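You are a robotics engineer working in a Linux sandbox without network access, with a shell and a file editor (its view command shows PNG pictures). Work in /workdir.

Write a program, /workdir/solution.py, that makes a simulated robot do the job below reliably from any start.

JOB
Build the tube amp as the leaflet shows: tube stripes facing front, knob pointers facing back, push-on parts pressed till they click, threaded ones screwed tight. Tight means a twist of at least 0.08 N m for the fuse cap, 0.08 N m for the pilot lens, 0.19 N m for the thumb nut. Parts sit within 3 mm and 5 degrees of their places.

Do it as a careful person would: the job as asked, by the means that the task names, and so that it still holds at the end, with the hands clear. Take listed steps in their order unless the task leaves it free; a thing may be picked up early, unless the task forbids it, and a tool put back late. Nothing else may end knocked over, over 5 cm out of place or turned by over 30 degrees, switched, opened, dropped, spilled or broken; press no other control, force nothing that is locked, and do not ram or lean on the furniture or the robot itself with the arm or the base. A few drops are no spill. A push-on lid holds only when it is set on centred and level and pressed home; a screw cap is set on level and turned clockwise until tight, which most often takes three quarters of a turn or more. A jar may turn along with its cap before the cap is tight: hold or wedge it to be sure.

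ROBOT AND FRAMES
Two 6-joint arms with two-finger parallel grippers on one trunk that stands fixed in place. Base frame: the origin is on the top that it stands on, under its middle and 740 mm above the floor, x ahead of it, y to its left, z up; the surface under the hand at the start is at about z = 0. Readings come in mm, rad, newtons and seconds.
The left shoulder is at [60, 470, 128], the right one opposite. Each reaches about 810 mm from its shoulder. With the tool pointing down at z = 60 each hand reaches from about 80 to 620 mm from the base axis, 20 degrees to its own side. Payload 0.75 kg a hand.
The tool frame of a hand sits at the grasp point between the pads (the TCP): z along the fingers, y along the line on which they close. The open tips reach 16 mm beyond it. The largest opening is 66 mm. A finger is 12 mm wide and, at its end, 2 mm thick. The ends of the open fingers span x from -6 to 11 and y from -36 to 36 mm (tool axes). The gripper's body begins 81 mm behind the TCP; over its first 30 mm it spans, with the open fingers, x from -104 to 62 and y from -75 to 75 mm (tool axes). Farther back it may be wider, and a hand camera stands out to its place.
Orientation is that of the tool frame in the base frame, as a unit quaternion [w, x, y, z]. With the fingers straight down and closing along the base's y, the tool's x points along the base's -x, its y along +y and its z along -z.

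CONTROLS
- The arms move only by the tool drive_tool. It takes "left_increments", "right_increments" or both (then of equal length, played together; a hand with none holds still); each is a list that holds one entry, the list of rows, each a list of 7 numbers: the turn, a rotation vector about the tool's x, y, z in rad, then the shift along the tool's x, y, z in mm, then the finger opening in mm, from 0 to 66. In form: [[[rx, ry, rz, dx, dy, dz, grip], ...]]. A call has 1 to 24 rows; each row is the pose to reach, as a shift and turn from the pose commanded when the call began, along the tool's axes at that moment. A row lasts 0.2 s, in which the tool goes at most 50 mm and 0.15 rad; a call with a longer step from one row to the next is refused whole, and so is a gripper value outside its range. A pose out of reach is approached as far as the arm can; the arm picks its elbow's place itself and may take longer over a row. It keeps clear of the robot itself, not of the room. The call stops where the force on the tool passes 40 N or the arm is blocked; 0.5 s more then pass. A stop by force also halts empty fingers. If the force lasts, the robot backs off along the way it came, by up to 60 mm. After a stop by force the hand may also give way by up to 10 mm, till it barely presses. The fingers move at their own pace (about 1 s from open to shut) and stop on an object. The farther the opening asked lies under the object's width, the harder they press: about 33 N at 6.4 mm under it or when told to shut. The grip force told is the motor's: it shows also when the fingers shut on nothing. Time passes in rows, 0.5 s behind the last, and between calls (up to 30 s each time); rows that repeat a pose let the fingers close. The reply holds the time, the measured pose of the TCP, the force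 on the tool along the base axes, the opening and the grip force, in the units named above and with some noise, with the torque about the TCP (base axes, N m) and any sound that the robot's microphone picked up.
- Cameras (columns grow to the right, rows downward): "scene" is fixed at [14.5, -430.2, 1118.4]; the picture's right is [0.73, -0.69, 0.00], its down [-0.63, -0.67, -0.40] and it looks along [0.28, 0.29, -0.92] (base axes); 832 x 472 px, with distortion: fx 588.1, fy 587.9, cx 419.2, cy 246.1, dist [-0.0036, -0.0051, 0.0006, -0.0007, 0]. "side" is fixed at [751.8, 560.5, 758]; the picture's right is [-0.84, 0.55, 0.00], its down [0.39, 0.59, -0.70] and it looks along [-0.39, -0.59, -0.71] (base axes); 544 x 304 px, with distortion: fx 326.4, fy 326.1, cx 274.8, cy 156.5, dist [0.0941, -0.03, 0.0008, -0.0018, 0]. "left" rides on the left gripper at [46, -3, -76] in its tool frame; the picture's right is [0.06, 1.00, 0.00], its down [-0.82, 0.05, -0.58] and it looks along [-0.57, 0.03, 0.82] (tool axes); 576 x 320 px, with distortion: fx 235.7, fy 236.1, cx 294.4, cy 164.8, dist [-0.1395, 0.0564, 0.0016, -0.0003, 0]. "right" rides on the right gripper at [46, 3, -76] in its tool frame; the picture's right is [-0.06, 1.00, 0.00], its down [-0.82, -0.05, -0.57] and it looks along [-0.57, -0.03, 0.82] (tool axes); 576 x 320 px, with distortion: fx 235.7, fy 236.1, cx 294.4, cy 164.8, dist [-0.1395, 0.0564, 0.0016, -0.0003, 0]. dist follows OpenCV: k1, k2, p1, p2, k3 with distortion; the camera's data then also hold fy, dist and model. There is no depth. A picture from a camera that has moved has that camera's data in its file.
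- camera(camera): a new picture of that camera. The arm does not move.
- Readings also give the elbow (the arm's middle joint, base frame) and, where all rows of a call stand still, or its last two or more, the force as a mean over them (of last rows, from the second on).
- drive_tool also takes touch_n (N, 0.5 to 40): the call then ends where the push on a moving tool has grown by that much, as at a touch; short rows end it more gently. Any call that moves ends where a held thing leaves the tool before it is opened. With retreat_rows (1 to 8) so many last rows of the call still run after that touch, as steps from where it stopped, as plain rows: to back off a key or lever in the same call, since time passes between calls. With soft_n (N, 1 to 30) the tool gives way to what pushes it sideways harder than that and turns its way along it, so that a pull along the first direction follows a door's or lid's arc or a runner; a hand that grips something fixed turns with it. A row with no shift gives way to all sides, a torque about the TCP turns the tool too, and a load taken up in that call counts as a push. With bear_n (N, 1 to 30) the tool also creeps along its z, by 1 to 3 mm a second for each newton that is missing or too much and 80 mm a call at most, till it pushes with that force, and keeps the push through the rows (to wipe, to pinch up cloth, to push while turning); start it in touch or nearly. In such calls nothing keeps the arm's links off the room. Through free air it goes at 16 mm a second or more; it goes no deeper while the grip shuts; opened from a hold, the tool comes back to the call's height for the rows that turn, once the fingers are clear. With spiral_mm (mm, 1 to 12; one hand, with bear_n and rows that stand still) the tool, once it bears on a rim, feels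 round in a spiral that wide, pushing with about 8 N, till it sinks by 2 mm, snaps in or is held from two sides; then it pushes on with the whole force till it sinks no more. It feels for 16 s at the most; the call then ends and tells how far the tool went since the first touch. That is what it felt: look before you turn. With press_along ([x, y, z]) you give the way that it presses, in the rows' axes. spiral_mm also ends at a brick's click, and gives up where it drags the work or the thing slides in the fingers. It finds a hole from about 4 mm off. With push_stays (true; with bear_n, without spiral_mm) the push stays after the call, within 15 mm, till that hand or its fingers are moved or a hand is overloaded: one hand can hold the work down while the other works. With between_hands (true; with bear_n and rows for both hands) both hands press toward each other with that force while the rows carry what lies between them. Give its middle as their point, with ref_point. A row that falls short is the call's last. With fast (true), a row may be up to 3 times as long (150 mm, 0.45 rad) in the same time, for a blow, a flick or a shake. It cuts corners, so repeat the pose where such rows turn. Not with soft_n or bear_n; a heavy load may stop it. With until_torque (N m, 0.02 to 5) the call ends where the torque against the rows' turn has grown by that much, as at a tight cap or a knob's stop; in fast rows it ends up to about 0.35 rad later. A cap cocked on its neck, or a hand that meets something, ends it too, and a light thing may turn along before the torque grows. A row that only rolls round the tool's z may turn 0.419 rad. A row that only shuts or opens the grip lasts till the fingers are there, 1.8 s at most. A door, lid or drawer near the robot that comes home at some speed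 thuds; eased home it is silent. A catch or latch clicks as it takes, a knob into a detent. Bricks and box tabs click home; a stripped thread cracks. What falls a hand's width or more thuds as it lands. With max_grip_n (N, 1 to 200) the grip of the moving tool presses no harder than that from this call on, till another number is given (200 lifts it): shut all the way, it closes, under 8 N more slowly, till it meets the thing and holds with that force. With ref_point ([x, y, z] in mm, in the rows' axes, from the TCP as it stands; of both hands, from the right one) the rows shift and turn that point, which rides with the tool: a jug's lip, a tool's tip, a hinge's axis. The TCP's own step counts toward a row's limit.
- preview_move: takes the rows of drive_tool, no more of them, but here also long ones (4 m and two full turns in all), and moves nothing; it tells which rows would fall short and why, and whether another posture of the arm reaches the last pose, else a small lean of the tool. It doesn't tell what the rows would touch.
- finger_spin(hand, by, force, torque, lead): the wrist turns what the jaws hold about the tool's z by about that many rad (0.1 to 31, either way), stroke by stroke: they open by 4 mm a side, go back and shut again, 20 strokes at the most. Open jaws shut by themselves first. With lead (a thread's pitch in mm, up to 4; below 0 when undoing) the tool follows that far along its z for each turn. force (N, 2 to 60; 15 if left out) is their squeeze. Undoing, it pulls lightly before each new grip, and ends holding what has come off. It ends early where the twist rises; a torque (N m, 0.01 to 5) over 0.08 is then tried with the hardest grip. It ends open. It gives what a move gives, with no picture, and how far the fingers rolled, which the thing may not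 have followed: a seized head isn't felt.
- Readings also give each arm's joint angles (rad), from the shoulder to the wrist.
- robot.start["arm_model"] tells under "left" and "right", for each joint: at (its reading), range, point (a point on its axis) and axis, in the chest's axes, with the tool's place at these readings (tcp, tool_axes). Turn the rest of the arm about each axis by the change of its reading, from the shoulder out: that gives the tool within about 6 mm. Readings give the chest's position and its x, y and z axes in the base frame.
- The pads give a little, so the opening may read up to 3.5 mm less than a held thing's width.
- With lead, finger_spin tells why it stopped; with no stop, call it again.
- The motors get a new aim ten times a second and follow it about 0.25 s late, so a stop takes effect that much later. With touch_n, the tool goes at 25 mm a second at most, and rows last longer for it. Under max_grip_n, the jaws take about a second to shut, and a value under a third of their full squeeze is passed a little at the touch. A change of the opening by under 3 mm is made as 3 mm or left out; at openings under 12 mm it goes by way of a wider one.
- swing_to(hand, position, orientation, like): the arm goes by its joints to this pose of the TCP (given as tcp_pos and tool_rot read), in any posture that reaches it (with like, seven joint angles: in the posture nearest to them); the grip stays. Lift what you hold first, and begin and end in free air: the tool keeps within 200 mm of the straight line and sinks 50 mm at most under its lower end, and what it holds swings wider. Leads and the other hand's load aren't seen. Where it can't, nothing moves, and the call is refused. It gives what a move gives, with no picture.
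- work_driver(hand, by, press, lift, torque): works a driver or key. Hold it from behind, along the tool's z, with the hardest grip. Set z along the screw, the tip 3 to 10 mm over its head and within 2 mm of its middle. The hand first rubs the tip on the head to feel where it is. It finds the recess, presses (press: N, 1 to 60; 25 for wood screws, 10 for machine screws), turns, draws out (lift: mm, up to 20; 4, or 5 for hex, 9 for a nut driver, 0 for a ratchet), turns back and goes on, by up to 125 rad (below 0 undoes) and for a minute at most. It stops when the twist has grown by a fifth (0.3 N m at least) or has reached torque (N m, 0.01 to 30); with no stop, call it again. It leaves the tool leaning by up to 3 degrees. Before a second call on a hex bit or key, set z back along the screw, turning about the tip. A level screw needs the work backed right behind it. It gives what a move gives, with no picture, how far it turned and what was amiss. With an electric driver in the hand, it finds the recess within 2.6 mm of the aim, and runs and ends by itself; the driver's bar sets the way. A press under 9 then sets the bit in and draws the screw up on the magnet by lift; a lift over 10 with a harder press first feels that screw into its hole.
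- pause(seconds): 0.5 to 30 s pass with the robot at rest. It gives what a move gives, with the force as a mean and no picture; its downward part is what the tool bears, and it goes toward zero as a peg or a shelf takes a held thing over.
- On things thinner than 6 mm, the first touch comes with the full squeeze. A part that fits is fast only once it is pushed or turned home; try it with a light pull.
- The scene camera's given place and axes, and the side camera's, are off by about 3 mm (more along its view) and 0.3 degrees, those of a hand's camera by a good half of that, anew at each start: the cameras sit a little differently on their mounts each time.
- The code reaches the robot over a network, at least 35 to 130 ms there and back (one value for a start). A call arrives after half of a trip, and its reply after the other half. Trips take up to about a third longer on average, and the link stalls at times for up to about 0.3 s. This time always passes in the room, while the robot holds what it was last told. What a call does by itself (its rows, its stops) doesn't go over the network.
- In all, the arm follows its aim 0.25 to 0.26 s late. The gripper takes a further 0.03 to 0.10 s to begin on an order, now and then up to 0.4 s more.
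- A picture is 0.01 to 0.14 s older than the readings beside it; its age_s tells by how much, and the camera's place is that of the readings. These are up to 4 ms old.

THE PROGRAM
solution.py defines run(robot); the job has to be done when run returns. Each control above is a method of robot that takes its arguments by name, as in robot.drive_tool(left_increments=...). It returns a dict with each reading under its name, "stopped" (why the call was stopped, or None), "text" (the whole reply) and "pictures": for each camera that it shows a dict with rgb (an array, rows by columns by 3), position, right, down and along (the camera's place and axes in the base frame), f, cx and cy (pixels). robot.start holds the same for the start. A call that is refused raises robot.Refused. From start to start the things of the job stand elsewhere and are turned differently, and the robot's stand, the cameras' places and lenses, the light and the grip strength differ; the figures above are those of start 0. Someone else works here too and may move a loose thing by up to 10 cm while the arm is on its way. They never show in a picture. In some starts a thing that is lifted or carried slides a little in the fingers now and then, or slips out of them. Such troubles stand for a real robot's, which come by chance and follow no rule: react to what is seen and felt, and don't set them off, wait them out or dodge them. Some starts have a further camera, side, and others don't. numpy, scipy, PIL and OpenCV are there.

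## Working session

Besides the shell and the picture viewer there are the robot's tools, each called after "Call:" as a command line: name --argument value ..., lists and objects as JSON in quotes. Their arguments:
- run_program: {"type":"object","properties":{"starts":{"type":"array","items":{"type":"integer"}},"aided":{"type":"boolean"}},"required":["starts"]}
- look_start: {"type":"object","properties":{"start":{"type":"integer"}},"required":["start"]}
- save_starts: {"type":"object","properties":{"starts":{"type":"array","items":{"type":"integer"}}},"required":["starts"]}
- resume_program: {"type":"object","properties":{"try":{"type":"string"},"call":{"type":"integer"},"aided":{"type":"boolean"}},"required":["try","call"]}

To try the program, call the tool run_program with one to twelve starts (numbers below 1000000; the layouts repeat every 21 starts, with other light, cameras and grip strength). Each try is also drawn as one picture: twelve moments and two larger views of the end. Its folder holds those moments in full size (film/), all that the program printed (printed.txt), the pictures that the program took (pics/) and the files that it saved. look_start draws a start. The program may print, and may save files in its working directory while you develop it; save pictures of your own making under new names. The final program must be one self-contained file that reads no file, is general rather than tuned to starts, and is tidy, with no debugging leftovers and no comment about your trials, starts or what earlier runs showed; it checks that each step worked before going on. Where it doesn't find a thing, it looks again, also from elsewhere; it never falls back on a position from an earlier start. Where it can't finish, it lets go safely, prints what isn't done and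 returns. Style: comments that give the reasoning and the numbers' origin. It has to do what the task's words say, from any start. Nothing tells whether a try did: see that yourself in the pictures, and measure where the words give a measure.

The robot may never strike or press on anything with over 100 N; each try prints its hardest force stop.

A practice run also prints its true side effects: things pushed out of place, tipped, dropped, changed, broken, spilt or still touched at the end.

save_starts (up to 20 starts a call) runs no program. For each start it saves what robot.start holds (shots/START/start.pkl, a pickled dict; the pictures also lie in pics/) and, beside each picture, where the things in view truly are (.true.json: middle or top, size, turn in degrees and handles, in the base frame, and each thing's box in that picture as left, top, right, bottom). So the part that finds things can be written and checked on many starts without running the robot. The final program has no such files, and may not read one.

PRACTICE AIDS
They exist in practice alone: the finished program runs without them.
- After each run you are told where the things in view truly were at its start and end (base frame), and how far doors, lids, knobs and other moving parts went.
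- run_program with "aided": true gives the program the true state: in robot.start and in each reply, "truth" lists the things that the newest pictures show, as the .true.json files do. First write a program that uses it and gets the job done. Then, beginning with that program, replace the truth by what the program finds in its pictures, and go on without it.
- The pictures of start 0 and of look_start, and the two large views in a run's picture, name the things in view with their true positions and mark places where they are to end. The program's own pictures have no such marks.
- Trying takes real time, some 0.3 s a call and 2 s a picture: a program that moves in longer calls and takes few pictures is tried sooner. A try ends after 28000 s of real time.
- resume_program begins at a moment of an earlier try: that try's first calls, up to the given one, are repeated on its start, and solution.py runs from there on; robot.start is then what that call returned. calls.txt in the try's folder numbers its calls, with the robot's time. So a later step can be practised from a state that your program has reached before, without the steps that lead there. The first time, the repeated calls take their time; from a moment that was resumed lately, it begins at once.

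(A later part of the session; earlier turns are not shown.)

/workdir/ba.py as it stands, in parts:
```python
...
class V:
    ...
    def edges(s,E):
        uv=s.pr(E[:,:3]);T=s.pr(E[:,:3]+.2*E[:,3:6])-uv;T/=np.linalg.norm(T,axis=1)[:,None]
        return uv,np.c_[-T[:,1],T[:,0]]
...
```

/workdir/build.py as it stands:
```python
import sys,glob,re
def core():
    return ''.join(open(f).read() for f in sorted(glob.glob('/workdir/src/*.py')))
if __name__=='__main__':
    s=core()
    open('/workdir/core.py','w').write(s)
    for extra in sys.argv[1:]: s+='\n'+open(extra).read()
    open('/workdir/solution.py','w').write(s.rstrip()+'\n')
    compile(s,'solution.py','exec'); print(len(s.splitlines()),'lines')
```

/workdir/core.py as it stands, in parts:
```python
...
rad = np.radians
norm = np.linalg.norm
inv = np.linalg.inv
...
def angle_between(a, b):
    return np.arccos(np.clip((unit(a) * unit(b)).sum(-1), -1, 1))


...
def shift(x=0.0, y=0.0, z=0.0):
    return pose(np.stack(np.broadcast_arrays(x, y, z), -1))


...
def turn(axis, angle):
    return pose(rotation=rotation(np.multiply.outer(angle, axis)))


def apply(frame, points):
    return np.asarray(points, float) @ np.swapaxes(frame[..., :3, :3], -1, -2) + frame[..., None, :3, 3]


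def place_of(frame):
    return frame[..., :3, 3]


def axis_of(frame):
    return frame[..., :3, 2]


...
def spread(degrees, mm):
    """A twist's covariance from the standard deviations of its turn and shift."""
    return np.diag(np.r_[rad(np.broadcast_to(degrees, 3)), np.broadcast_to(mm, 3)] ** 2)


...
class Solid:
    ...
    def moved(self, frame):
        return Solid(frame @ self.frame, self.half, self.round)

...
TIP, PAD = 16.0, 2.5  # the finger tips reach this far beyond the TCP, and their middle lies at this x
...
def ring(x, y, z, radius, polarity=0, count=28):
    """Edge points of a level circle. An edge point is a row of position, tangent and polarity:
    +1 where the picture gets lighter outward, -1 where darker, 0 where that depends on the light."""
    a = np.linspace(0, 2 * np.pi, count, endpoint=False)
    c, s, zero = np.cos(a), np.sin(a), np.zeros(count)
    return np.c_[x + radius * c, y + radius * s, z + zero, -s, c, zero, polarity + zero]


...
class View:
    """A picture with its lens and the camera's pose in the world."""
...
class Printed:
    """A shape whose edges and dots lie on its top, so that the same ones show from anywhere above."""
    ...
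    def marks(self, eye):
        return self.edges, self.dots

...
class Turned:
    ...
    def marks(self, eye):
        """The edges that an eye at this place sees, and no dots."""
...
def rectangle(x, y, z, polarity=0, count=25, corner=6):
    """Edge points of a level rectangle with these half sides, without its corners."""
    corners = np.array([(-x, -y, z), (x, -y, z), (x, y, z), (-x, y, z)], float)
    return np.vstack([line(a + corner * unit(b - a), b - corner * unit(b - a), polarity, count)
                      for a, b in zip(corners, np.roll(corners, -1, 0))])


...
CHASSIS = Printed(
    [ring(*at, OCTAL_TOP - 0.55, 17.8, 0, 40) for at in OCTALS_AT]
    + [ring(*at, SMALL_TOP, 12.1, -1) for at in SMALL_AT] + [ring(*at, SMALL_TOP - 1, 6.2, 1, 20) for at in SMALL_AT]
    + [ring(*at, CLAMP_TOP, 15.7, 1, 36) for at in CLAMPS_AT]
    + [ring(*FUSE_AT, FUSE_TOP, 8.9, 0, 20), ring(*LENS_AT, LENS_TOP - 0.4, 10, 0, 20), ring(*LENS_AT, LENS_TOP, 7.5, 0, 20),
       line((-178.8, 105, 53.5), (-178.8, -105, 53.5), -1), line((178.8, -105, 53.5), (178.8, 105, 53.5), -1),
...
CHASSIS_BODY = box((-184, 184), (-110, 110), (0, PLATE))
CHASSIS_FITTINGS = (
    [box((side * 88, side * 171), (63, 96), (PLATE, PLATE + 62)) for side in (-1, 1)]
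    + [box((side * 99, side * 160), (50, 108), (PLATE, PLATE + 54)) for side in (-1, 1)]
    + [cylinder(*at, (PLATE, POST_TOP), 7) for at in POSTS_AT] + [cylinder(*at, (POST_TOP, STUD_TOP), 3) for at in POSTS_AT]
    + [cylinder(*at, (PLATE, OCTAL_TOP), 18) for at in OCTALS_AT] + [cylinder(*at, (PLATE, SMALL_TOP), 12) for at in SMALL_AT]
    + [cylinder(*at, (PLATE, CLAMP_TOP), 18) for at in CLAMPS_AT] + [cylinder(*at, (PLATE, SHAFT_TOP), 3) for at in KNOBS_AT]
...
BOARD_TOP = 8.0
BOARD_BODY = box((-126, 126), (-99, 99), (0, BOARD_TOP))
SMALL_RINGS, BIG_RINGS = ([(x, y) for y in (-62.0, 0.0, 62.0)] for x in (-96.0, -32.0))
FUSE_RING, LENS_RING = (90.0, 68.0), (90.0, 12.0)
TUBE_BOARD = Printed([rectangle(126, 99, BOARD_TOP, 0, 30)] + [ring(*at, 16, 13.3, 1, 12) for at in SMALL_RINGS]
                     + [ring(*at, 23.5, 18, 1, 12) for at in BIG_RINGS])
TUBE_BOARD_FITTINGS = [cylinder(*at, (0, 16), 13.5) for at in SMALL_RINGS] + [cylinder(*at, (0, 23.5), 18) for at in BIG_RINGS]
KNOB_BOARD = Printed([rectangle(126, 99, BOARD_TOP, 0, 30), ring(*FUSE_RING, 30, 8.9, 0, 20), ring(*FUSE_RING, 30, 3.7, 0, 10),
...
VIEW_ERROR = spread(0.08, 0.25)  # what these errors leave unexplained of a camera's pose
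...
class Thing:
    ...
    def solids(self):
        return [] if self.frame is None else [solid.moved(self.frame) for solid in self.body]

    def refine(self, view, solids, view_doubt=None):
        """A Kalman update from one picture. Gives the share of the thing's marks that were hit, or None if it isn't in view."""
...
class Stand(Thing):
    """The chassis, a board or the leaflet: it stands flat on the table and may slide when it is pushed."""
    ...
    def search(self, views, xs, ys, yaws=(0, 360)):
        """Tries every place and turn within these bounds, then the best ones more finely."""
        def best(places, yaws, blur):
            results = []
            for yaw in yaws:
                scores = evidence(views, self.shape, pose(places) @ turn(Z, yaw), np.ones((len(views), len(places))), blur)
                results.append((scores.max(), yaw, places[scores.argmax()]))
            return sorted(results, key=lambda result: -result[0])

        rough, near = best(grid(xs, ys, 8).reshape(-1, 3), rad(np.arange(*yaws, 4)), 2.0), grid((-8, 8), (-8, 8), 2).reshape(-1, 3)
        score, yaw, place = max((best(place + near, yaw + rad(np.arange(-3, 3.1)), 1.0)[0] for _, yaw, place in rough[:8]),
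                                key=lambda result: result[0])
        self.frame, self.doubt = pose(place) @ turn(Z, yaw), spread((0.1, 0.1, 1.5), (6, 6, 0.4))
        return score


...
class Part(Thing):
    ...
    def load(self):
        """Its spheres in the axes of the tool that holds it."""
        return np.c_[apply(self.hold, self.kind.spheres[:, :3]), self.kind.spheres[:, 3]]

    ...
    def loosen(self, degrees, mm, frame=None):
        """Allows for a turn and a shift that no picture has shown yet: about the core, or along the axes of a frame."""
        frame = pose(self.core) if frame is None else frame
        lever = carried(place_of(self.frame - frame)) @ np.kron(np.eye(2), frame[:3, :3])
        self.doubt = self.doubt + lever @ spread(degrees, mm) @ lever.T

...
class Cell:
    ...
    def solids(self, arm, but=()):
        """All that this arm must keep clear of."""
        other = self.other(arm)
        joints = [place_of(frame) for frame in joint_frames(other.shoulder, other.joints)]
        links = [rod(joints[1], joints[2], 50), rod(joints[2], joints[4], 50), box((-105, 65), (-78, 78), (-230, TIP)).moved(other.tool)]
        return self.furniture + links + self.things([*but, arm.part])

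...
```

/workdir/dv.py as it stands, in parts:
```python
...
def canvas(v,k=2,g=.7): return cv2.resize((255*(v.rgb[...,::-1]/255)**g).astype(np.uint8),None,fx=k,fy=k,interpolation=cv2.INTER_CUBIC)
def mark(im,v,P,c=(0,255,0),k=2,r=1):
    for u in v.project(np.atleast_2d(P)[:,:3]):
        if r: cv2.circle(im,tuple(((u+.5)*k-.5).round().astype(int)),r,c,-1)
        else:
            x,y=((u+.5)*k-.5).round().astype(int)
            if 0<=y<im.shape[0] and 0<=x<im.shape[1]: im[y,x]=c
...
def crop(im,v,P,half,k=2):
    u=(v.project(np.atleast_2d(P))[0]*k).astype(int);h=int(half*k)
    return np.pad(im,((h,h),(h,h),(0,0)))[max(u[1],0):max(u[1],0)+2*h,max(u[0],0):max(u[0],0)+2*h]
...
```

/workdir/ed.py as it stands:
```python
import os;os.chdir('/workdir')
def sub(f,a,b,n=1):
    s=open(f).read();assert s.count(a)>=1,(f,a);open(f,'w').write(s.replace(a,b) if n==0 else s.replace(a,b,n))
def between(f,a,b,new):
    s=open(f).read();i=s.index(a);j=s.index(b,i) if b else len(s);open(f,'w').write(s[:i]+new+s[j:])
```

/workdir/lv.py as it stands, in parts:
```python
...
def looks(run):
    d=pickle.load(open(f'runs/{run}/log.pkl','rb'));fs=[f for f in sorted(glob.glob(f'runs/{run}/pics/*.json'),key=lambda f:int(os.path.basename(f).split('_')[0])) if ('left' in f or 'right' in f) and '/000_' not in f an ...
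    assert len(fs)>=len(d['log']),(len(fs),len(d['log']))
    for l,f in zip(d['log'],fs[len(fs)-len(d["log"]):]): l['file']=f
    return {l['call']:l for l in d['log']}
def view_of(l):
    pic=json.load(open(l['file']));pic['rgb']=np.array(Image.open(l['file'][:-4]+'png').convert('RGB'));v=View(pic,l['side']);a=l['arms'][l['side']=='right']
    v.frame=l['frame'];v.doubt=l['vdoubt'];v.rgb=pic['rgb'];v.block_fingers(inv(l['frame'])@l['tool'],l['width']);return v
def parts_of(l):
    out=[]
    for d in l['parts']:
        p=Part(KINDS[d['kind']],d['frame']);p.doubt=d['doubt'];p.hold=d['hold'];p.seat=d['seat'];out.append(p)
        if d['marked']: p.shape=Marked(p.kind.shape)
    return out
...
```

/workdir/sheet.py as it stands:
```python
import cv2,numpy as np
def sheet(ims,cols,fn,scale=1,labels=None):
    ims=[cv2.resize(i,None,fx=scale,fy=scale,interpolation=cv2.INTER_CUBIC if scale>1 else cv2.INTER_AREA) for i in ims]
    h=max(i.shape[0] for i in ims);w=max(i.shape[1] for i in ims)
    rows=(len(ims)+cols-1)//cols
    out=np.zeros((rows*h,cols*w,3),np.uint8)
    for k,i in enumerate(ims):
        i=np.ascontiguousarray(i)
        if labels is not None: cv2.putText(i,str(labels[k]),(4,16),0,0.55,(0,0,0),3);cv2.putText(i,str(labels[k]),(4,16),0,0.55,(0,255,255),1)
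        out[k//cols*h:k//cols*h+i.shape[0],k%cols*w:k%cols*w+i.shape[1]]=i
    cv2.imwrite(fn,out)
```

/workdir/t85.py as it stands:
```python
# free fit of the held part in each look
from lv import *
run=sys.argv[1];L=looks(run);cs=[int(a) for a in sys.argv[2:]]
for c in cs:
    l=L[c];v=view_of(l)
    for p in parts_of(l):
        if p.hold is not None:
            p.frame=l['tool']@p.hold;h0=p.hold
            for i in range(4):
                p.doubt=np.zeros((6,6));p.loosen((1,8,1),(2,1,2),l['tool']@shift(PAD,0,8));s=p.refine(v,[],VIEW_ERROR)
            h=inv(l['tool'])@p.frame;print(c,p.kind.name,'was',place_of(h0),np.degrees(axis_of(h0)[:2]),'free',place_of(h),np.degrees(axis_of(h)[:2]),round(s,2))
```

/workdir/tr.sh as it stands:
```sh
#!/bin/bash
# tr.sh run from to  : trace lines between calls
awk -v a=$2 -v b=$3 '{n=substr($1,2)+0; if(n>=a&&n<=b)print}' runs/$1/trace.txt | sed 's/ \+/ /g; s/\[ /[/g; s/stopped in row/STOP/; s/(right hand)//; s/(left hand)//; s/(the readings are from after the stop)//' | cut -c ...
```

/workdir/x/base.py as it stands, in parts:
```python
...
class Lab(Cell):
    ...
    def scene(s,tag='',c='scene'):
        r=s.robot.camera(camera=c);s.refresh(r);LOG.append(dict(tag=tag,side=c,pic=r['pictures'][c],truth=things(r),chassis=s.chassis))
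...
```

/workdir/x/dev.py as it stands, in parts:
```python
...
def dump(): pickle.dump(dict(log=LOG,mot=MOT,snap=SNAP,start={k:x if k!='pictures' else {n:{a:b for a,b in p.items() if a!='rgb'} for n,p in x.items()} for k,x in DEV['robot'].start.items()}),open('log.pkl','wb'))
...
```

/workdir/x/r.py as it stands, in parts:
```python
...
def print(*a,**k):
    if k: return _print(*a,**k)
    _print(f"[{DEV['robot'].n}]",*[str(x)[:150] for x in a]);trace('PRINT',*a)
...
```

```bash
cd /workdir && cp core.py /tmp/core_old.py && cat > /tmp/e.py <<'EOF'
import sys; sys.path.insert(0,'/workdir')
from ed import *
sub('src/d_shapes.py','''TUBE_BOARD = Printed([rectangle(126, 99, BOARD_TOP, 0, 30)] + [ring(*at, 16, 13.3, 1, 12) for at in SMALL_RINGS]
                     + [ring(*at, 23.5, 18, 1, 12) for at in BIG_RINGS])
''','''TUBE_BOARD = Printed([rectangle(126, 99, BOARD_TOP, 0, 30)] + [ring(*at, 16.3, r, 0, 10) for at in SMALL_RINGS for r in (6.3, 13.4)]
                     + [ring(*at, 23.5, r, 0, 10) for at in BIG_RINGS for r in (4.3, 17.9)])
''')
sub('src/e_things.py','spread((0.1, 0.1, 1.5), (6, 6, 0.4))','spread((0.02, 0.02, 1.5), (6, 6, 0.1))')
EOF
python3 /tmp/e.py; python3 build.py; cat > t89.py <<'EOF'
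# board pose from the survey views against the true places of the tubes in their rings
import sys,importlib.util
from lv import *
import core
spec=importlib.util.spec_from_file_location('old','/tmp/core_old.py');old=importlib.util.module_from_spec(spec);sys.modules['old']=old;spec.loader.exec_module(old)
for run in sorted(glob.glob('runs/03[89]_*')):
    L=looks(run[5:]);d=pickle.load(open(run+'/log.pkl','rb'));s0=d['snap'][0];ch=s0['stands'][0][0];sh={h:np.add(d['start']['chest position'],d['start']['arm_model'][h]['point'][1]) for h in('left','right')}
    T=[t for l in list(L.values())[:40] for t in l['truth'] or []];tc=[t for t in T if t['name']=='amp chassis'][0];g=ch@inv(shift(*tc['centre'][:2])@turn(Z,rad(tc['yaw']))@shift(0,1))
    V=[view_of(l) for c,l in L.items() if c<=s0['call'] and 'survey' in l['tag'] and l['side']=='left']
    f=[f for f in sorted(glob.glob(run+'/pics/*scene.json')) if '/000_' not in f][0];pic=json.load(open(f));pic['rgb']=np.array(Image.open(f[:-4]+'png').convert('RGB'));sc=View(pic,'scene')
    b=Stand(TUBE_BOARD,[BOARD_BODY,*TUBE_BOARD_FITTINGS]);score=b.search([sc],(240,440),(140,360));f0=b.frame
    S=[CHASSIS_BODY.moved(ch)];shares=[b.refine(v,S) or 0 for v in V if norm(v.eye-place_of(b.frame))<450]
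    P={tuple(t['centre']) for t in T if t['name']=='small tube' and t['centre'][2]==38 or t['name']=='power tube' and t['centre'][2]==56}
    def miss(f):
        R=np.array(SMALL_RINGS+BIG_RINGS);q=apply(inv(f)@g,np.array(list(P),float))[:,:2];e=np.array([x-R[norm(R-x,axis=1).argmin()] for x in q]);return np.median(e,0)
    print(run[5:],f'{score:.2f}','scene',miss(f0),'old',miss(s0['stands'][1][0]),'new',miss(b.frame),'z',place_of(b.frame)[2].round(2),'n',sum(s>=.5 for s in shares),len(shares),np.round(np.median(shares),2))
EOF
time python3 t89.py
```

```text
2257 lines
038_start151 0.46 scene [-3.76 -0.23] old [-3.52  0.44] new [-3.28  0.01] z -0.05 n 14 14 0.79
038_start154 0.40 scene [4.13 8.58] old [0.28 2.01] new [-0.06  1.25] z -0.1 n 12 14 0.65
038_start155 0.38 scene [5.66 1.5 ] old [1.07 1.04] new [-0.35  0.49] z -0.03 n 12 14 0.67
038_start158 0.32 scene [-2.91  2.16] old [-2.    1.48] new [-2.23  0.94] z -0.11 n 11 14 0.61
038_start162 0.37 scene [ 0.95 -0.35] old [0.75 0.54] new [ 0.58 -0.34] z -0.13 n 13 14 0.59
038_start163 0.36 scene [2.18 4.25] old [1.39 0.31] new [ 1.71 -0.33] z -0.14 n 12 14 0.62
038_start165 0.37 scene [-3.05  2.28] old [0.59 0.49] new [-0.17 -0.35] z -0.12 n 12 14 0.7
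038_start166 0.38 scene [-4.11 -2.74] old [-2.8  -0.88] new [-2.63 -1.33] z -0.03 n 10 12 0.64
039_start168 0.39 scene [1.07 0.65] old [-0.79 -0.82] new [-0.41 -1.89] z -0.12 n 12 13 0.64
039_start169 0.29 scene [4.51 5.09] old [-1.43  1.87] new [-0.67  1.21] z -0.15 n 13 14 0.62
039_start170 0.39 scene [-7.62 -1.67] old [-1.45  0.03] new [-1.87 -0.67] z -0.08 n 12 13 0.69
039_start171 0.36 scene [ 0.26 -3.03] old [-0.73  1.08] new [-0.22  0.53] z -0.05 n 14 14 0.68
039_start172 0.43 scene [-1.59 -1.54] old [-3.05 -0.07] new [-3.76  0.1 ] z -0.14 n 13 13 0.71
039_start173 0.41 scene [-0.26 -4.97] old [-1.24 -0.62] new [-1.1  -0.78] z -0.05 n 14 14 0.69
039_start174 0.29 scene [ 2.05 -3.63] old [-0.63  0.29] new [-2.45 -0.86] z -0.09 n 11 14 0.64
039_start177 0.33 scene [-10.46  -2.52] old [-3.33  1.83] new [-2.29  0.98] z -0.13 n 13 14 0.65
real	0m35.680s
user	0m35.421s
sys	0m0.248s
```

```bash
cd /workdir && ./tr.sh 039_start172 612 735 170 | grep -v "travel\|look [lr]\|MATCH"
```

```text
[612] l open_and_rise>move_to 5 t1359 p[-101.3 -57.7 149.1] w38.5 F[0. 0.2 -5.3] Tz-0.06/0.00 
[613] SIGHT True 0.87 moved [0. 0.4 -1.9 0.3 -0.4 -0.3] rel[0.2 0.1 0.2] tilt0.3 yaw-140 TRUE-est [-2.4 -0.2 -0.2] tilt 0/0
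[613] CHECK_SEATED 0.2 rel[0.2 0.1 0.2] tilt0.3 yaw-140 TRUE-est [-2.4 -0.2 -0.2] tilt 0/0
[613] SEAT 9 shield
[618] EXAMINE shield v2 [150, 6, 100]
[618] INSPECT shield@[371. 251. 23.] ax[54. -84. 0.] TRUE-est [-3.5 0.9 -0.2] tilt 90/90
[618] PLAN shield left cost 3.7 tilt 36/60 at [-2.1 0.5 41.2] to seat stroke 0.0
[622] EXAMINE shield v2 [160, 7, 100]
[622] INSPECT shield@[352. 187. 40.] ax[0. -0. 100.] TRUE-est [-3. 0.6 -0.7] tilt 0/0
[626] EXAMINE capacitor v2 [124, 9, 100]
[626] INSPECT capacitor@[417. 215. 46.] ax[-0. -0. 100.] TRUE-est [-3.5 2.5 -0.4] tilt 0/0
[626] PLAN shield left cost 3.9 tilt 36/60 at [-2.1 0.5 41.2] to seat stroke 0.2
[629] SIGHT False 0.00 moved [0. 0. 0. 0. 0. 0.] TRUE-est [-3.5 0.9 -0.2] tilt 90/90
[629] FILL TROUBLE the shield does not show under the hand
[629] PRINT Trouble: the shield does not show under the hand.
[632] SEAT 9 shield
[637] EXAMINE shield v2 [157, 10, 100]
[637] INSPECT shield@[352. 187. 40.] ax[0. 0. 100.] TRUE-est [-2.9 0.7 -0.9] tilt 0/0
[637] PLAN shield left cost 0.2 tilt 15/15 at [0.5 0.4 52.4] to seat stroke 0.0
[640] SIGHT True 0.93 moved [0.2 0.1 -0.8 -0.3 -0. -0.7] TRUE-est [-2.8 0.7 -0.7] tilt 0/0
[641] l grip>move_to 1 t1433 p[-247.4 76.6 93.3] w38.5 F[1.7 -0.9 4.8] Tz0.05/-0.12 
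[642] l grip>move_to 5 t1434 p[-247.3 76.6 69.3] w38.5 F[1.5 -1. 4.2] Tz-0.01/-0.06 
[643] l grip>set_fingers 1 t1435 p[-247.5 76.2 68.1] w28.5 F[5.5 -3.3 10. ] Tz-0.05/-0.07 
[644] l pick>move_to 4 t1437 p[-249. 75.1 85.2] w28.5 F[-0.8 0. -5.9] Tz-0.01/0.06 
[646] SIGHT True 0.79 moved [0.5 0.1 -0. -0.7 0.4 -0. ] TRUE-est [-1.9 -0. 0.7] tilt 0/1
[647] l lower>settle 2 t1442 p[-60.5 -59.1 173.2] w28.5 F[6.8 -12.9 2.9] Tz-0.00/-0.04 
[648] SIGHT True 0.88 moved [-0. -0. -0. -0.4 -0.1 -0.1] TRUE-est [-1.5 -0.1 -0.1] tilt 0/0
[649] l lower>move_to 7 t1445 p[-59.5 -58.6 167.3] w28.5 F[5. -10.3 2.6] Tz-0.01/-0.03 
[650] l lower>sink 10 t1447 p[-60.3 -58.7 161. ] w28.5 F[-1.8 2.5 0.9] Tz-0.00/-0.04 
[651] l lower>move_to 13 t1450 p[-58.9 -58.6 130.2] w28.5 F[1.8 -2.6 3.3] Tz-0.01/-0.03 
[652] l lower>settle 2 t1451 p[-59.4 -59.2 126.3] w28.5 F[-1.7 3.2 -0.1] Tz0.02/0.03 
[653] SIGHT True 0.85 moved [0.2 -0.1 -0. -0.1 0.1 -0.1] TRUE-est [-1.6 0.3 0.2] tilt 1/0
[654] l lower>move_to 6 t1454 p[-58.4 -58.8 125.2] w28.5 F[3.3 -0.7 14. ] Tz-0.01/-0.13 
[655] l lower>sink 6 t1456 p[-58. -58.9 125. ] w28.6 F[3.2 -4.1 21.8] Tz-0.08/-0.08 
[656] l sink>feel_for_hole 2 {'bear_n': 8, 'spiral_mm': 2, 'press_along': [0.27, -0.01, 0.96]} t1463 p[-58.6 -61. 116.8] w28.5 F[-3.4 7.7 -2.9] Tz-0.00/0.06 the left tool
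[657] l lower>sink 3 t1464 p[-58.8 -58.7 116.6] w28.5 F[4. -8.1 7.3] Tz-0.02/-0.05 
[657] SET_IN rel[0.2 -0.2 0.7] tilt0.3 yaw110
[658] l push_on>press 7 t1466 p[-59.2 -58.8 116.6] w28.5 F[4.8 -9.5 11.8] Tz0.02/-0.07 
[659] l push_on>press 11 t1469 p[-58.7 -59. 116.4] w28.5 F[-3.9 7.4 19. ] Tz0.01/-0.03 
[660] l push_on>press 5 t1471 p[-58.6 -59. 116.3] w28.5 F[-1.6 1.5 22.6] Tz-0.01/0.02 
[661] l push_on>press 4 t1472 p[-59.3 -59.9 115.5] w28.5 F[-2.4 0.3 26.8] Tz-0.01/0.05 heard: snap
[662] l press>relax 4 t1474 p[-59.4 -59.7 115.4] w28.5 F[1. -0.9 -7.4] Tz0.03/0.00 
[662] PRESS True rel[-0.4 -1.2 -0.5] tilt0.3 yaw110
[663] l open_and_rise>set_fingers 1 t1474 p[-58.2 -60.2 115.6] w38.5 F[1.9 -4.6 -2.7] Tz-0.02/0.04 
[664] l open_and_rise>move_to 5 t1476 p[-57.5 -59. 149.3] w38.5 F[-0.1 -0.3 -5.9] Tz-0.00/0.04 
[665] SIGHT True 0.87 moved [-0.4 0.2 -0.6 0.5 1. 2.2] rel[0.1 0. -0. ] tilt0.2 yaw109 TRUE-est [-1.2 -0.5 0. ] tilt 0/0
[665] CHECK_SEATED -0.0 rel[0.1 0. -0. ] tilt0.2 yaw109 TRUE-est [-1.2 -0.5 0. ] tilt 0/0
[665] SEAT 10 shield
[670] EXAMINE shield v2 [149, 8, 100]
[670] INSPECT shield@[371. 251. 23.] ax[55. -84. 0.] TRUE-est [-4. 0.5 -0.1] tilt 90/90
[670] PLAN shield left cost 4.4 tilt 36/60 at [-2.1 0.4 41.2] to seat stroke 0.0
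[675] EXAMINE capacitor v2 [134, 14, 100]
[675] INSPECT capacitor@[417. 216. 47.] ax[-0. -0. 100.] TRUE-est [-3.7 2.1 -0.5] tilt 0/0
[675] PLAN shield left cost 4.4 tilt 36/60 at [-2.1 0.4 41.2] to seat stroke 0.0
[678] SIGHT False 0.00 moved [0. 0. 0. 0. 0. 0.] TRUE-est [-4. 0.5 -0.1] tilt 90/90
[678] FILL TROUBLE the shield does not show under the hand
[678] PRINT Trouble: the shield does not show under the hand.
[681] SEAT 10 shield
[686] EXAMINE shield v2 [139, 6, 100]
[686] INSPECT shield@[371. 251. 23.] ax[55. -83. 0.] TRUE-est [-4.2 0.3 0. ] tilt 90/90
[686] PLAN shield left cost 5.4 tilt 36/60 at [-2.1 0.7 41.2] to seat stroke 0.0
[691] EXAMINE capacitor v2 [130, 13, 100]
[691] INSPECT capacitor@[417. 216. 46.] ax[0. 0. 100.] TRUE-est [-4. 1.3 -0.4] tilt 0/0
[691] PLAN shield left cost 5.4 tilt 36/60 at [-2.1 0.7 41.2] to seat stroke 0.0
[694] SIGHT False 0.00 moved [0. 0. 0. 0. 0. 0.] TRUE-est [-4.2 0.3 0. ] tilt 90/90
[694] FILL TROUBLE the shield does not show under the hand
[694] PRINT Trouble: the shield does not show under the hand.
[697] SEAT 10 shield
[702] EXAMINE shield v2 [141, 12, 100]
[702] INSPECT shield@[371. 251. 23.] ax[55. -83. 0.] TRUE-est [-3.6 0.5 -0.1] tilt 90/90
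[702] PLAN shield left cost 6.8 tilt 36/60 at [-2. 0.7 41.2] to seat stroke 0.0
[706] EXAMINE capacitor v2 [127, 12, 100]
[706] INSPECT capacitor@[417. 216. 46.] ax[0. -0. 100.] TRUE-est [-3.8 1.7 -0.4] tilt 0/0
[706] PLAN shield left cost 6.7 tilt 36/60 at [-2. 0.7 41.2] to seat stroke 0.0
[712] SIGHT False 0.00 moved [0. 0. 0. 0. 0. 0.] TRUE-est [-3.6 0.5 -0.1] tilt 90/90
[712] FILL TROUBLE the shield does not show under the hand
[712] PRINT Trouble: the shield does not show under the hand.
[715] SEAT 10 shield
[720] EXAMINE shield v2 [146, 2, 100]
[722] EXAMINE shield v3 [153, 7, 100]
[722] INSPECT shield@[371. 251. 23.] ax[54. -84. -0.] TRUE-est [-3.7 0.6 0. ] tilt 90/90
[722] PLAN shield left cost 3.3 tilt 15/15 at [-2.4 -0.1 49.4] to [111.5 -89.2 14.8] stroke 0.0
[727] EXAMINE capacitor v2 [130, 14, 100]
[727] INSPECT capacitor@[417. 216. 47.] ax[0. -0. 100.] TRUE-est [-3.8 1.7 -0.7] tilt 0/0
[734] EXAMINE power tube v2 [124, 56, 71]
[734] INSPECT power tube@[290. 251. 69.] ax[-0. -0. 100.] TRUE-est [-4.3 0.1 0.1] tilt 0/0 yaw 1
[734] PLAN shield left cost 3.3 tilt 15/15 at [-2.4 -0.1 49.4] to [111.5 -89.2 14.8] stroke 0.0
```

```bash
cd /workdir && python3 lv.py 039_start172 0 629 712
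```

```text
(no output)
```

View /workdir/v/a.png

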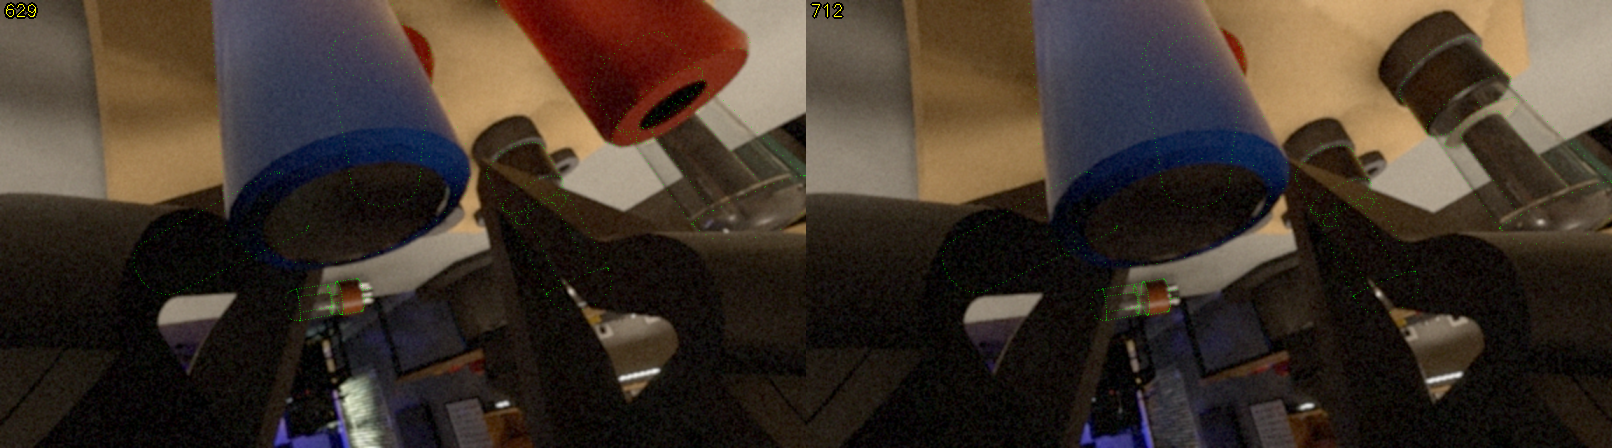

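```bash
cd /workdir && sed -n '/^class Solid/,$p' src/a_geometry.py; ./tr.sh 039_start170 722 765 190 | grep -v "travel\|look [lr]\|MATCH"
```

```text
class Solid:
    """A box, or a cylinder along its z, centred on its frame."""
    frame: np.ndarray
    half: np.ndarray
    round: bool = False

    def moved(self, frame):
        return Solid(frame @ self.frame, self.half, self.round)

    def local(self, points):
        return (points - place_of(self.frame)) @ self.frame[:3, :3]

    def distance(self, points):
        """Signed distance of the points from the surface."""
        p = np.abs(self.local(points))
        if self.round:
            over = np.stack([np.hypot(p[..., 0], p[..., 1]), p[..., 2]], -1) - self.half[1:]
        else:
            over = p - self.half
        return norm(np.maximum(over, 0), axis=-1) + np.minimum(over.max(-1), 0)

    def hides(self, points, eye, grow=0.0):
        """Whether the line of sight from the eye passes through the solid before it reaches each point."""
        start, half = self.local(eye), self.half + grow
        ray = self.local(points) - start + 1e-9
        ends = np.stack([(-half - start) / ray, (half - start) / ray])
        enter, leave = ends.min(0).max(-1), ends.max(0).min(-1)
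        if self.round:
            a, b = (ray[..., :2] ** 2).sum(-1), ray[..., :2] @ start[:2]
            root = np.sqrt(np.maximum(b * b - a * (start[:2] @ start[:2] - half[0] ** 2), 0))
            enter, leave = np.maximum(enter, (-b - root) / a), np.minimum(leave, (-b + root) / a)
        return (enter < leave) & (leave > 0) & ((1 - enter) * norm(ray, axis=-1) > 1.5 + 3 * max(grow, 0))


def box(xs, ys, zs):
    spans = np.array([xs, ys, zs], float)
    return Solid(pose(spans.mean(1)), np.abs(spans[:, 1] - spans[:, 0]) / 2)


def cylinder(x, y, zs, radius):
    return Solid(shift(x, y, np.mean(zs)), np.array([radius, radius, abs(zs[1] - zs[0]) / 2]), True)


def clearance(solids, centres, radii):
    """The least gap between the solids and each set of spheres (centres: ... x n x 3)."""
    radii = np.broadcast_to(radii, centres.shape[-2])
    sets = centres.reshape(-1, len(radii), 3)
    gaps = np.full(len(sets), 25.0)  # larger gaps all count the same
    low, high = (sets - radii[:, None]).min(1), (sets + radii[:, None]).max(1)
    for solid in solids:
        reach = np.abs(solid.frame[:3, :3]) @ solid.half
        near = np.maximum(low - place_of(solid.frame) - reach, place_of(solid.frame) - reach - high).max(1) < np.maximum(gaps, 0)
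        if near.any():
            gaps[near] = np.minimum(gaps[near], (solid.distance(sets[near]) - radii).min(1))
    return gaps.reshape(centres.shape[:-2])

[722] r grip>settle 2 t1593 p[-181.7 -223.7 56.3] w38.5 F[0.9 15. -0.1] Tz-0.02/0.07 
[723] r grip>settle 2 t1594 p[-181.8 -223.4 59.3] w38.5 F[0.1 -1.1 -5.6] Tz0.05/-0.09 
[724] r grip>settle 2 t1595 p[-183.5 -225.2 64.3] w38.5 F[-0.2 -0.9 -5.4] Tz-0.01/-0.03 
[725] r grip>set_fingers 1 t1596 p[-183.8 -225.5 65.1] w26.6 F[0.3 1.6 0. ] Tz-0.01/-0.01 
[726] r pick>move_to 4 t1597 p[-184. -225.3 83.5] w26.6 F[-0.3 0.1 -6.4] Tz0.02/-0.05 
[729] SIGHT True 0.77 moved [-0.1 0.5 0. 1.7 -1.8 -2.1] TRUE-est [-2.2 1.2 -0.8] tilt 2/1
[730] r lower>settle 2 t1608 p[28.8 74.8 136.4] w26.6 F[4.1 4.3 2.9] Tz0.00/-0.06 
[731] SIGHT True 0.71 moved [-0.5 0.2 -0. 0.9 -1.2 -1.8] TRUE-est [-3.2 1.9 -0.1] tilt 1/0
[732] r lower>settle 2 t1610 p[28.1 73. 134.5] w26.6 F[3.4 4. -0.2] Tz-0.00/0.03 
[733] r lower>move_to 6 t1611 p[28.6 73.1 131.7] w26.6 F[5.8 8.3 11.3] Tz-0.08/-0.01 
[734] r lower>sink 6 t1613 p[30.7 74.8 131.2] w26.6 F[3.2 2.2 15.4] Tz-0.10/0.01 
[735] r set_in>relax 2 t1614 p[31.3 76.3 129.7] w26.6 F[2. 2.2 0.7] Tz0.04/-0.05 
[736] r set_in>move_to 2 t1615 p[31.8 75.5 133.9] w26.6 F[-0.5 -0.8 -5.9] Tz0.00/0.05 
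[737] r lower>settle 2 t1616 p[28.9 73.5 135.3] w26.6 F[-6.8 -10.5 -4.1] Tz-0.04/0.07 
[738] SIGHT True 0.73 moved [3.3 3.6 0.1 -2. 1.6 -2.2] TRUE-est [-3.3 1.3 1.8] tilt 5/1
[739] r lower>settle 2 t1618 p[28.3 72.8 138.2] w26.6 F[-7.9 -10.8 -4. ] Tz-0.04/0.09 
[740] r lower>settle 2 t1619 p[28.6 73.7 136.3] w26.6 F[-9.4 -10.5 -3.3] Tz0.02/0.03 
[741] r lower>move_to 7 t1621 p[28.2 73. 131.6] w26.6 F[3.6 6.9 14.6] Tz-0.15/-0.01 
[742] r lower>sink 3 t1622 p[29. 73. 131.6] w26.6 F[4.7 6.9 12.7] Tz-0.08/0.00 
[743] r sink>feel_for_hole 2 {'bear_n': 8, 'spiral_mm': 2, 'press_along': [0.27, -0.01, 0.96]} t1639 p[29.5 73.6 129.6] w26.6 F[10.9 10.5 14.3] Tz0.02/-0.05 the right tool went since the fir
[744] r lower>move_to 4 t1640 p[29.8 73.6 129.6] w26.6 F[-5. -10.7 6.6] Tz-0.09/0.12 
[745] r lower>sink 6 t1642 p[29.2 73.9 129.4] w26.6 F[-0.3 -4.6 21.7] Tz-0.08/-0.03 
[746] r sink>feel_for_hole 2 {'bear_n': 8, 'spiral_mm': 3, 'press_along': [0.26, -0.02, 0.96]} t1653 p[34.2 81.3 124.3] w26.6 F[11.2 9.8 11.4] Tz0.03/-0.07 the right tool went since the firs
[746] SET_IN rel[6.9 6.4 3.1] tilt1.8 yaw-60
[747] r push_on>press 7 t1655 p[35.7 80.1 124.1] w26.6 F[14.5 4.7 18.6] Tz-0.03/-0.04 
[748] r push_on>press 11 t1658 p[36.6 80.3 123.6] w26.6 F[9.2 -3.8 28.6] Tz-0.03/-0.02 
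[749] r push_on>press 5 t1660 p[38.3 81.6 119.9] w26.6 F[0.4 -15.9 24.6] Tz0.01/0.07 
[750] r push_on>press 4 t1661 p[41. 84.8 112.1] w26.6 F[13.5 -6.2 28. ] Tz0.07/-0.09 
[751] r press>relax 4 t1662 p[41.9 85.5 110.2] w26.6 F[9.6 6.4 3.2] Tz0.06/-0.08 
[751] PRESS False rel[14.6 11.7 -11. ] tilt1.2 yaw-62
[752] r open_and_rise>set_fingers 1 t1664 p[39.4 82.8 110. ] w37.7 F[4.5 4.6 0.3] Tz-0.01/0.06 
[753] r open_and_rise>move_to 6 t1665 p[38. 78.5 144.8] w37.7 F[1. -1.3 -5.9] Tz0.05/0.01 
[754] SIGHT True 0.65 moved [-6.3 -5.1 4.5 -2.2 3.2 -27.5] rel[-3.3 -2.2 -27.5] tilt8.1 yaw-57 TRUE-est [4.6 50.6 27.9] tilt 0/8
[754] CHECK_SEATED -27.5 rel[-3.3 -2.2 -27.5] tilt8.1 yaw-57 TRUE-est [4.6 50.6 27.9] tilt 0/8
[754] PLAN_PRESS right tilt 0
[756] r press_on_top>move_to 5 t1671 p[31.2 73.6 154.3] w15.5 F[10.5 10.3 2.5] Tz-0.01/0.03 
[757] r press_on_top>move_to 4 t1672 p[31.7 74.6 149.4] w15.5 F[-0.8 -0.4 -0.4] Tz0.01/-0.02 
[758] r press_on_top>press 11 t1675 p[33.8 73. 132.6] w15.5 F[0.1 -1. 3.1] Tz-0.01/0.02 
[759] r press>relax 1 t1676 p[34.6 72.5 132.8] w15.5 F[3. 3.2 -0.1] Tz-0.01/0.02 
[759] PRESS False 
[760] r press_on_top>move_to 3 t1677 p[34.6 73.3 145.2] w15.5 F[-0.6 -0.2 -5.5] Tz-0.02/0.00 
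[761] r press_on_top>set_fingers 1 t1679 p[33.9 72.6 147.8] w37.7 F[-1.2 -1.4 -5.7] Tz0.02/-0.03 
[762] SIGHT True 0.59 moved [-5.6 0.4 4.1 0.4 4.4 -22.8] rel[-4.4 0.5 -22.8] tilt5.7 yaw-53 TRUE-est [-1.7 49.9 23. ] tilt 0/6
[762] CHECK_SEATED -22.8 rel[-4.4 0.5 -22.8] tilt5.7 yaw-53 TRUE-est [-1.7 49.9 23. ] tilt 0/6
[762] FILL TROUBLE the capacitor has not gone home
[762] PRINT Trouble: the capacitor has not gone home.
```

```bash
cd /workdir && ./tr.sh 039_start170 712 722 190 | grep -v "travel\|look [lr]\|MATCH"; python3 t85.py 039_start170 729 731 738; cat > t90.py <<'EOF'
# the held part as estimated before (red) and after (green) each look
from lv import *
run=sys.argv[1];half=int(sys.argv[2]);L=looks(run);ims=[];cs=[int(a) for a in sys.argv[3:]];keys=sorted(L)
for c in cs:
    l=L[c];v=view_of(l);k=3;im=canvas(v,k);mark(im,v,apply(l['stands'][0][0],CHASSIS.edges[:,:3]),(0,255,255),k,r=0)
    for ll,col in((l,(0,0,255)),(L[keys[keys.index(c)+1]],(0,255,0))):
        for p in parts_of(ll):
            if p.hold is not None:
                fr=l['tool']@p.hold;e,_=p.shape.marks(apply(inv(fr),[v.eye])[0]);mark(im,v,apply(fr,e[:,:3]),col,k,r=1);core_=apply(fr,[p.kind.core*Z])[0]
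    ims.append(crop(im,v,core_,half,k))
sheet(ims,min(len(cs),3),'v/a.png',1,[str(c) for c in cs])
EOF
python3 t90.py 039_start170 85 729 731 738
```

```text
[713] EXAMINE capacitor v2 [152, 7, 100]
[713] INSPECT capacitor@[95. 106. 39.] ax[0. 0. 100.] TRUE-est [-1. 0.8 -1.2] tilt 0/0
[713] PLAN capacitor right cost 0.2 tilt 15/15 at [0.1 -0.6 54.4] to seat stroke 1.2
[719] SIGHT True 0.76 moved [0.2 0.8 -1.6 -1.9 3.3 -2.6] TRUE-est [-0.7 -0.3 -0.9] tilt 0/1
[720] r grip>move_to 1 t1590 p[-184. -224.4 101.5] w38.5 F[0.3 3.5 4.1] Tz0.05/0.01 
[721] r grip>move_to 6 t1592 p[-184.6 -225.2 62.7] w38.5 F[1.1 0.9 3.2] Tz-0.02/0.05 
[722] r grip>settle 2 t1593 p[-181.7 -223.7 56.3] w38.5 F[0.9 15. -0.1] Tz-0.02/0.07 
729 capacitor was [16.92  0.   61.51] [-14.68  -0.  ] free [14.37  0.01 66.78] [-15.01   0.54] 0.77
731 capacitor was [15.88  0.   61.79] [-14.71   0.21] free [17.61 -0.87 65.27] [-16.74   1.23] 0.84
738 capacitor was [15.27 -0.12 62.26] [-14.3    0.43] free [21.45 -0.82 63.48] [-20.96   1.18] 0.78
```

View /workdir/v/a.png

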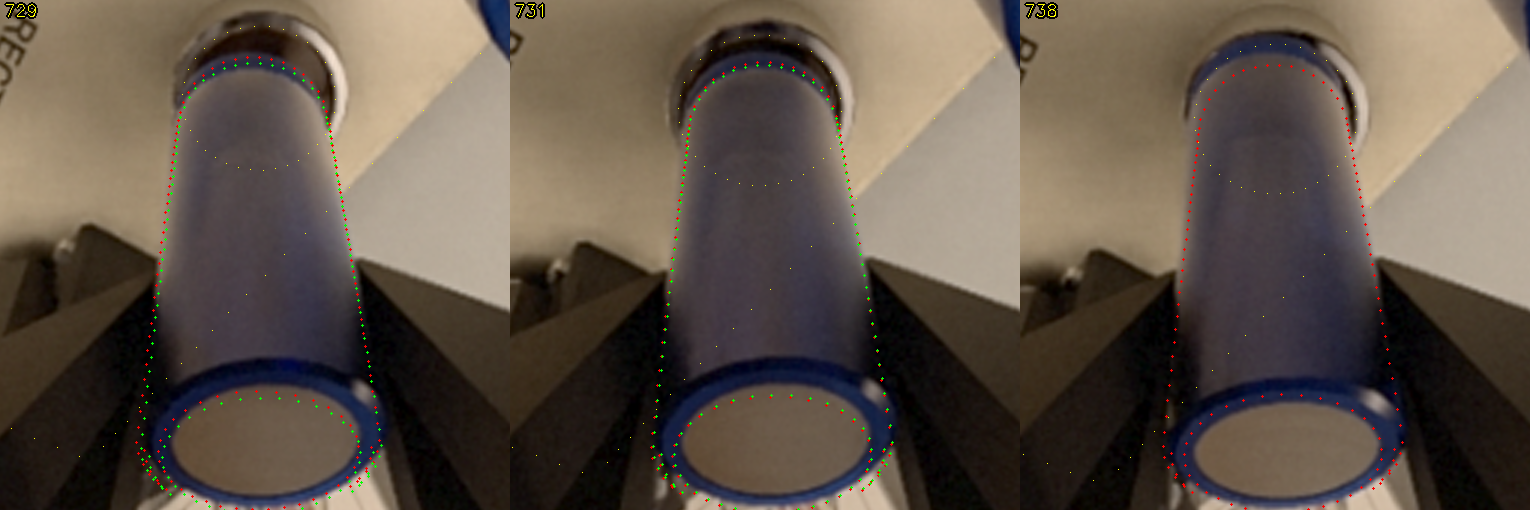

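```bash
cd /workdir && cat > t91.py <<'EOF'
# in-hand fits, narrow and wide, against the truth
from lv import *
TN={'tube shield':'shield','filter capacitor':'capacitor','power tube':'power tube','rectifier tube':'rectifier','small tube':'small tube','amp knob':'knob'}
out=[]
for run in sorted(glob.glob('runs/03[89]_*')):
    L=looks(run[5:]);tc=None
    for c,l in L.items():
        T=l['truth'] or [];tc=([t for t in T if t['name']=='amp chassis'] or [tc])[0]
        if 'check_hold' not in l['tag'] or not l['tracked']: continue
        P=parts_of(l);p=[p for p in P if p.hold is not None][0]
        if p.kind.name not in TN.values(): continue
        g=l['stands'][0][0]@inv(shift(*tc['centre'][:2])@turn(Z,rad(tc['yaw']))@shift(0,1))
        mid=lambda f:apply(inv(g)@f,[[0,0,p.kind.height/2]])[0]
        ts=sorted([t for t in T if TN.get(t['name'])==p.kind.name],key=lambda t:norm(mid(p.frame)-t['centre']))
        if not ts or norm(mid(p.frame)-ts[0]['centre'])>15: continue
        v=view_of(l);S=[s for q in P if q is not p for s in q.solids()]+[s.moved(l['stands'][0][0]) for s in [CHASSIS_BODY,*CHASSIS_FITTINGS]];b=(p.frame,p.doubt);row=[]
        for w in (1,2.5,5):
            p.frame,p.doubt=b;p.loosen(w*np.array((.2,.7,.2)),w*np.array((.4,.2,.4)),l['tool']@shift(PAD,0,8));s=p.refine(v,S,VIEW_ERROR) or 0
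            row.append([s,*(mid(p.frame)-ts[0]['centre']),np.degrees(angle_between(axis_of(p.frame),Z))-ts[0]['tilt']])
        out.append((run[5:],c,p.kind.name,np.array(row)))
pickle.dump(out,open('/tmp/t91.pkl','wb'))
EOF
time python3 t91.py; cat > t92.py <<'EOF'
import pickle,numpy as np
np.set_printoptions(precision=2,suppress=True,linewidth=200)
out=pickle.load(open('/tmp/t91.pkl','rb'))
for k in sorted({o[2] for o in out}):
    R=np.array([o[3] for o in out if o[2]==k]);E=np.hypot(R[...,1],R[...,2]);d=R[:,2,0]-R[:,0,0]
    print(k,len(R),'lateral rms',np.sqrt((E**2).mean(0)),'tilt',np.sqrt((R[...,4]**2).mean(0)),'z',np.sqrt((R[...,3]**2).mean(0)))
    for lo,hi in((-1,.02),(.02,.05),(.05,.1),(.1,.15),(.15,1)):
        m=(d>=lo)&(d<hi)
        if m.any(): print('    ',lo,hi,m.sum(),np.sqrt((E[m]**2).mean(0)),np.sqrt((R[m][...,4]**2).mean(0)))
EOF
python3 t92.py
```

```text
capacitor 53 lateral rms [1.97 2.15 2.76] tilt [1.31 1.49 1.68] z [0.81 0.95 1.33]
     -1 0.02 37 [2.04 2.18 2.9 ] [1.23 1.34 1.5 ]
     0.02 0.05 7 [1.92 1.92 2.44] [1.65 1.44 1.96]
     0.05 0.1 8 [1.76 2.24 2.47] [1.36 2.06 2.08]
     0.15 1 1 [0.91 1.66 1.91] [0.67 1.88 2.06]
knob 94 lateral rms [1.53 1.53 1.77] tilt [0.77 1.1  1.89] z [0.93 1.11 1.87]
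     -1 0.02 90 [1.47 1.47 1.72] [0.76 1.09 1.82]
     0.02 0.05 2 [2.24 2.22 2.07] [0.94 1.72 3.44]
     0.05 0.1 2 [2.66 2.82 3.02] [1.18 0.95 2.69]
power tube 57 lateral rms [1.64 1.59 1.49] tilt [0.78 0.87 0.81] z [1.02 0.98 0.83]
     -1 0.02 41 [1.64 1.59 1.5 ] [0.8  0.85 0.78]
     0.02 0.05 13 [1.63 1.53 1.43] [0.73 0.89 0.84]
     0.05 0.1 2 [1.51 1.23 1.37] [0.98 1.14 1.06]
     0.1 0.15 1 [1.82 2.47 1.97] [0.19 0.49 0.58]
rectifier 29 lateral rms [1.5  1.41 1.34] tilt [0.93 1.06 1.11] z [1.01 0.91 0.7 ]
     -1 0.02 25 [1.51 1.41 1.34] [0.63 0.73 0.98]
     0.02 0.05 2 [1.7  1.57 1.47] [1.26 0.99 0.88]
     0.05 0.1 1 [0.65 1.08 1.2 ] [2.64 3.   3.14]
     0.1 0.15 1 [1.46 1.29 1.07] [2.19 2.84 0.36]
shield 133 lateral rms [1.9  1.85 1.61] tilt [2.15 2.22 1.62] z [0.68 0.6  0.54]
     -1 0.02 113 [1.56 1.5  1.53] [1.22 1.21 1.44]
     0.02 0.05 11 [1.48 1.43 1.39] [1.26 1.45 1.43]
     0.05 0.1 6 [1.84 1.78 1.69] [2.48 2.94 2.91]
     0.1 0.15 1 [1.31 1.74 2.63] [2.74 5.61 5.96]
     0.15 1 2 [8.94 8.92 4.06] [13.9  13.9   1.62]
small tube 89 lateral rms [1.68 1.68 1.7 ] tilt [0.75 0.92 1.36] z [0.42 0.44 0.47]
     -1 0.02 73 [1.71 1.72 1.73] [0.69 0.8  0.98]
     0.02 0.05 10 [1.6  1.54 1.68] [0.8  0.96 2.8 ]
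     0.05 0.1 6 [1.33 1.33 1.33] [1.2  1.82 1.65]
real	3m4.728s
user	3m3.226s
sys	0m1.300s
```

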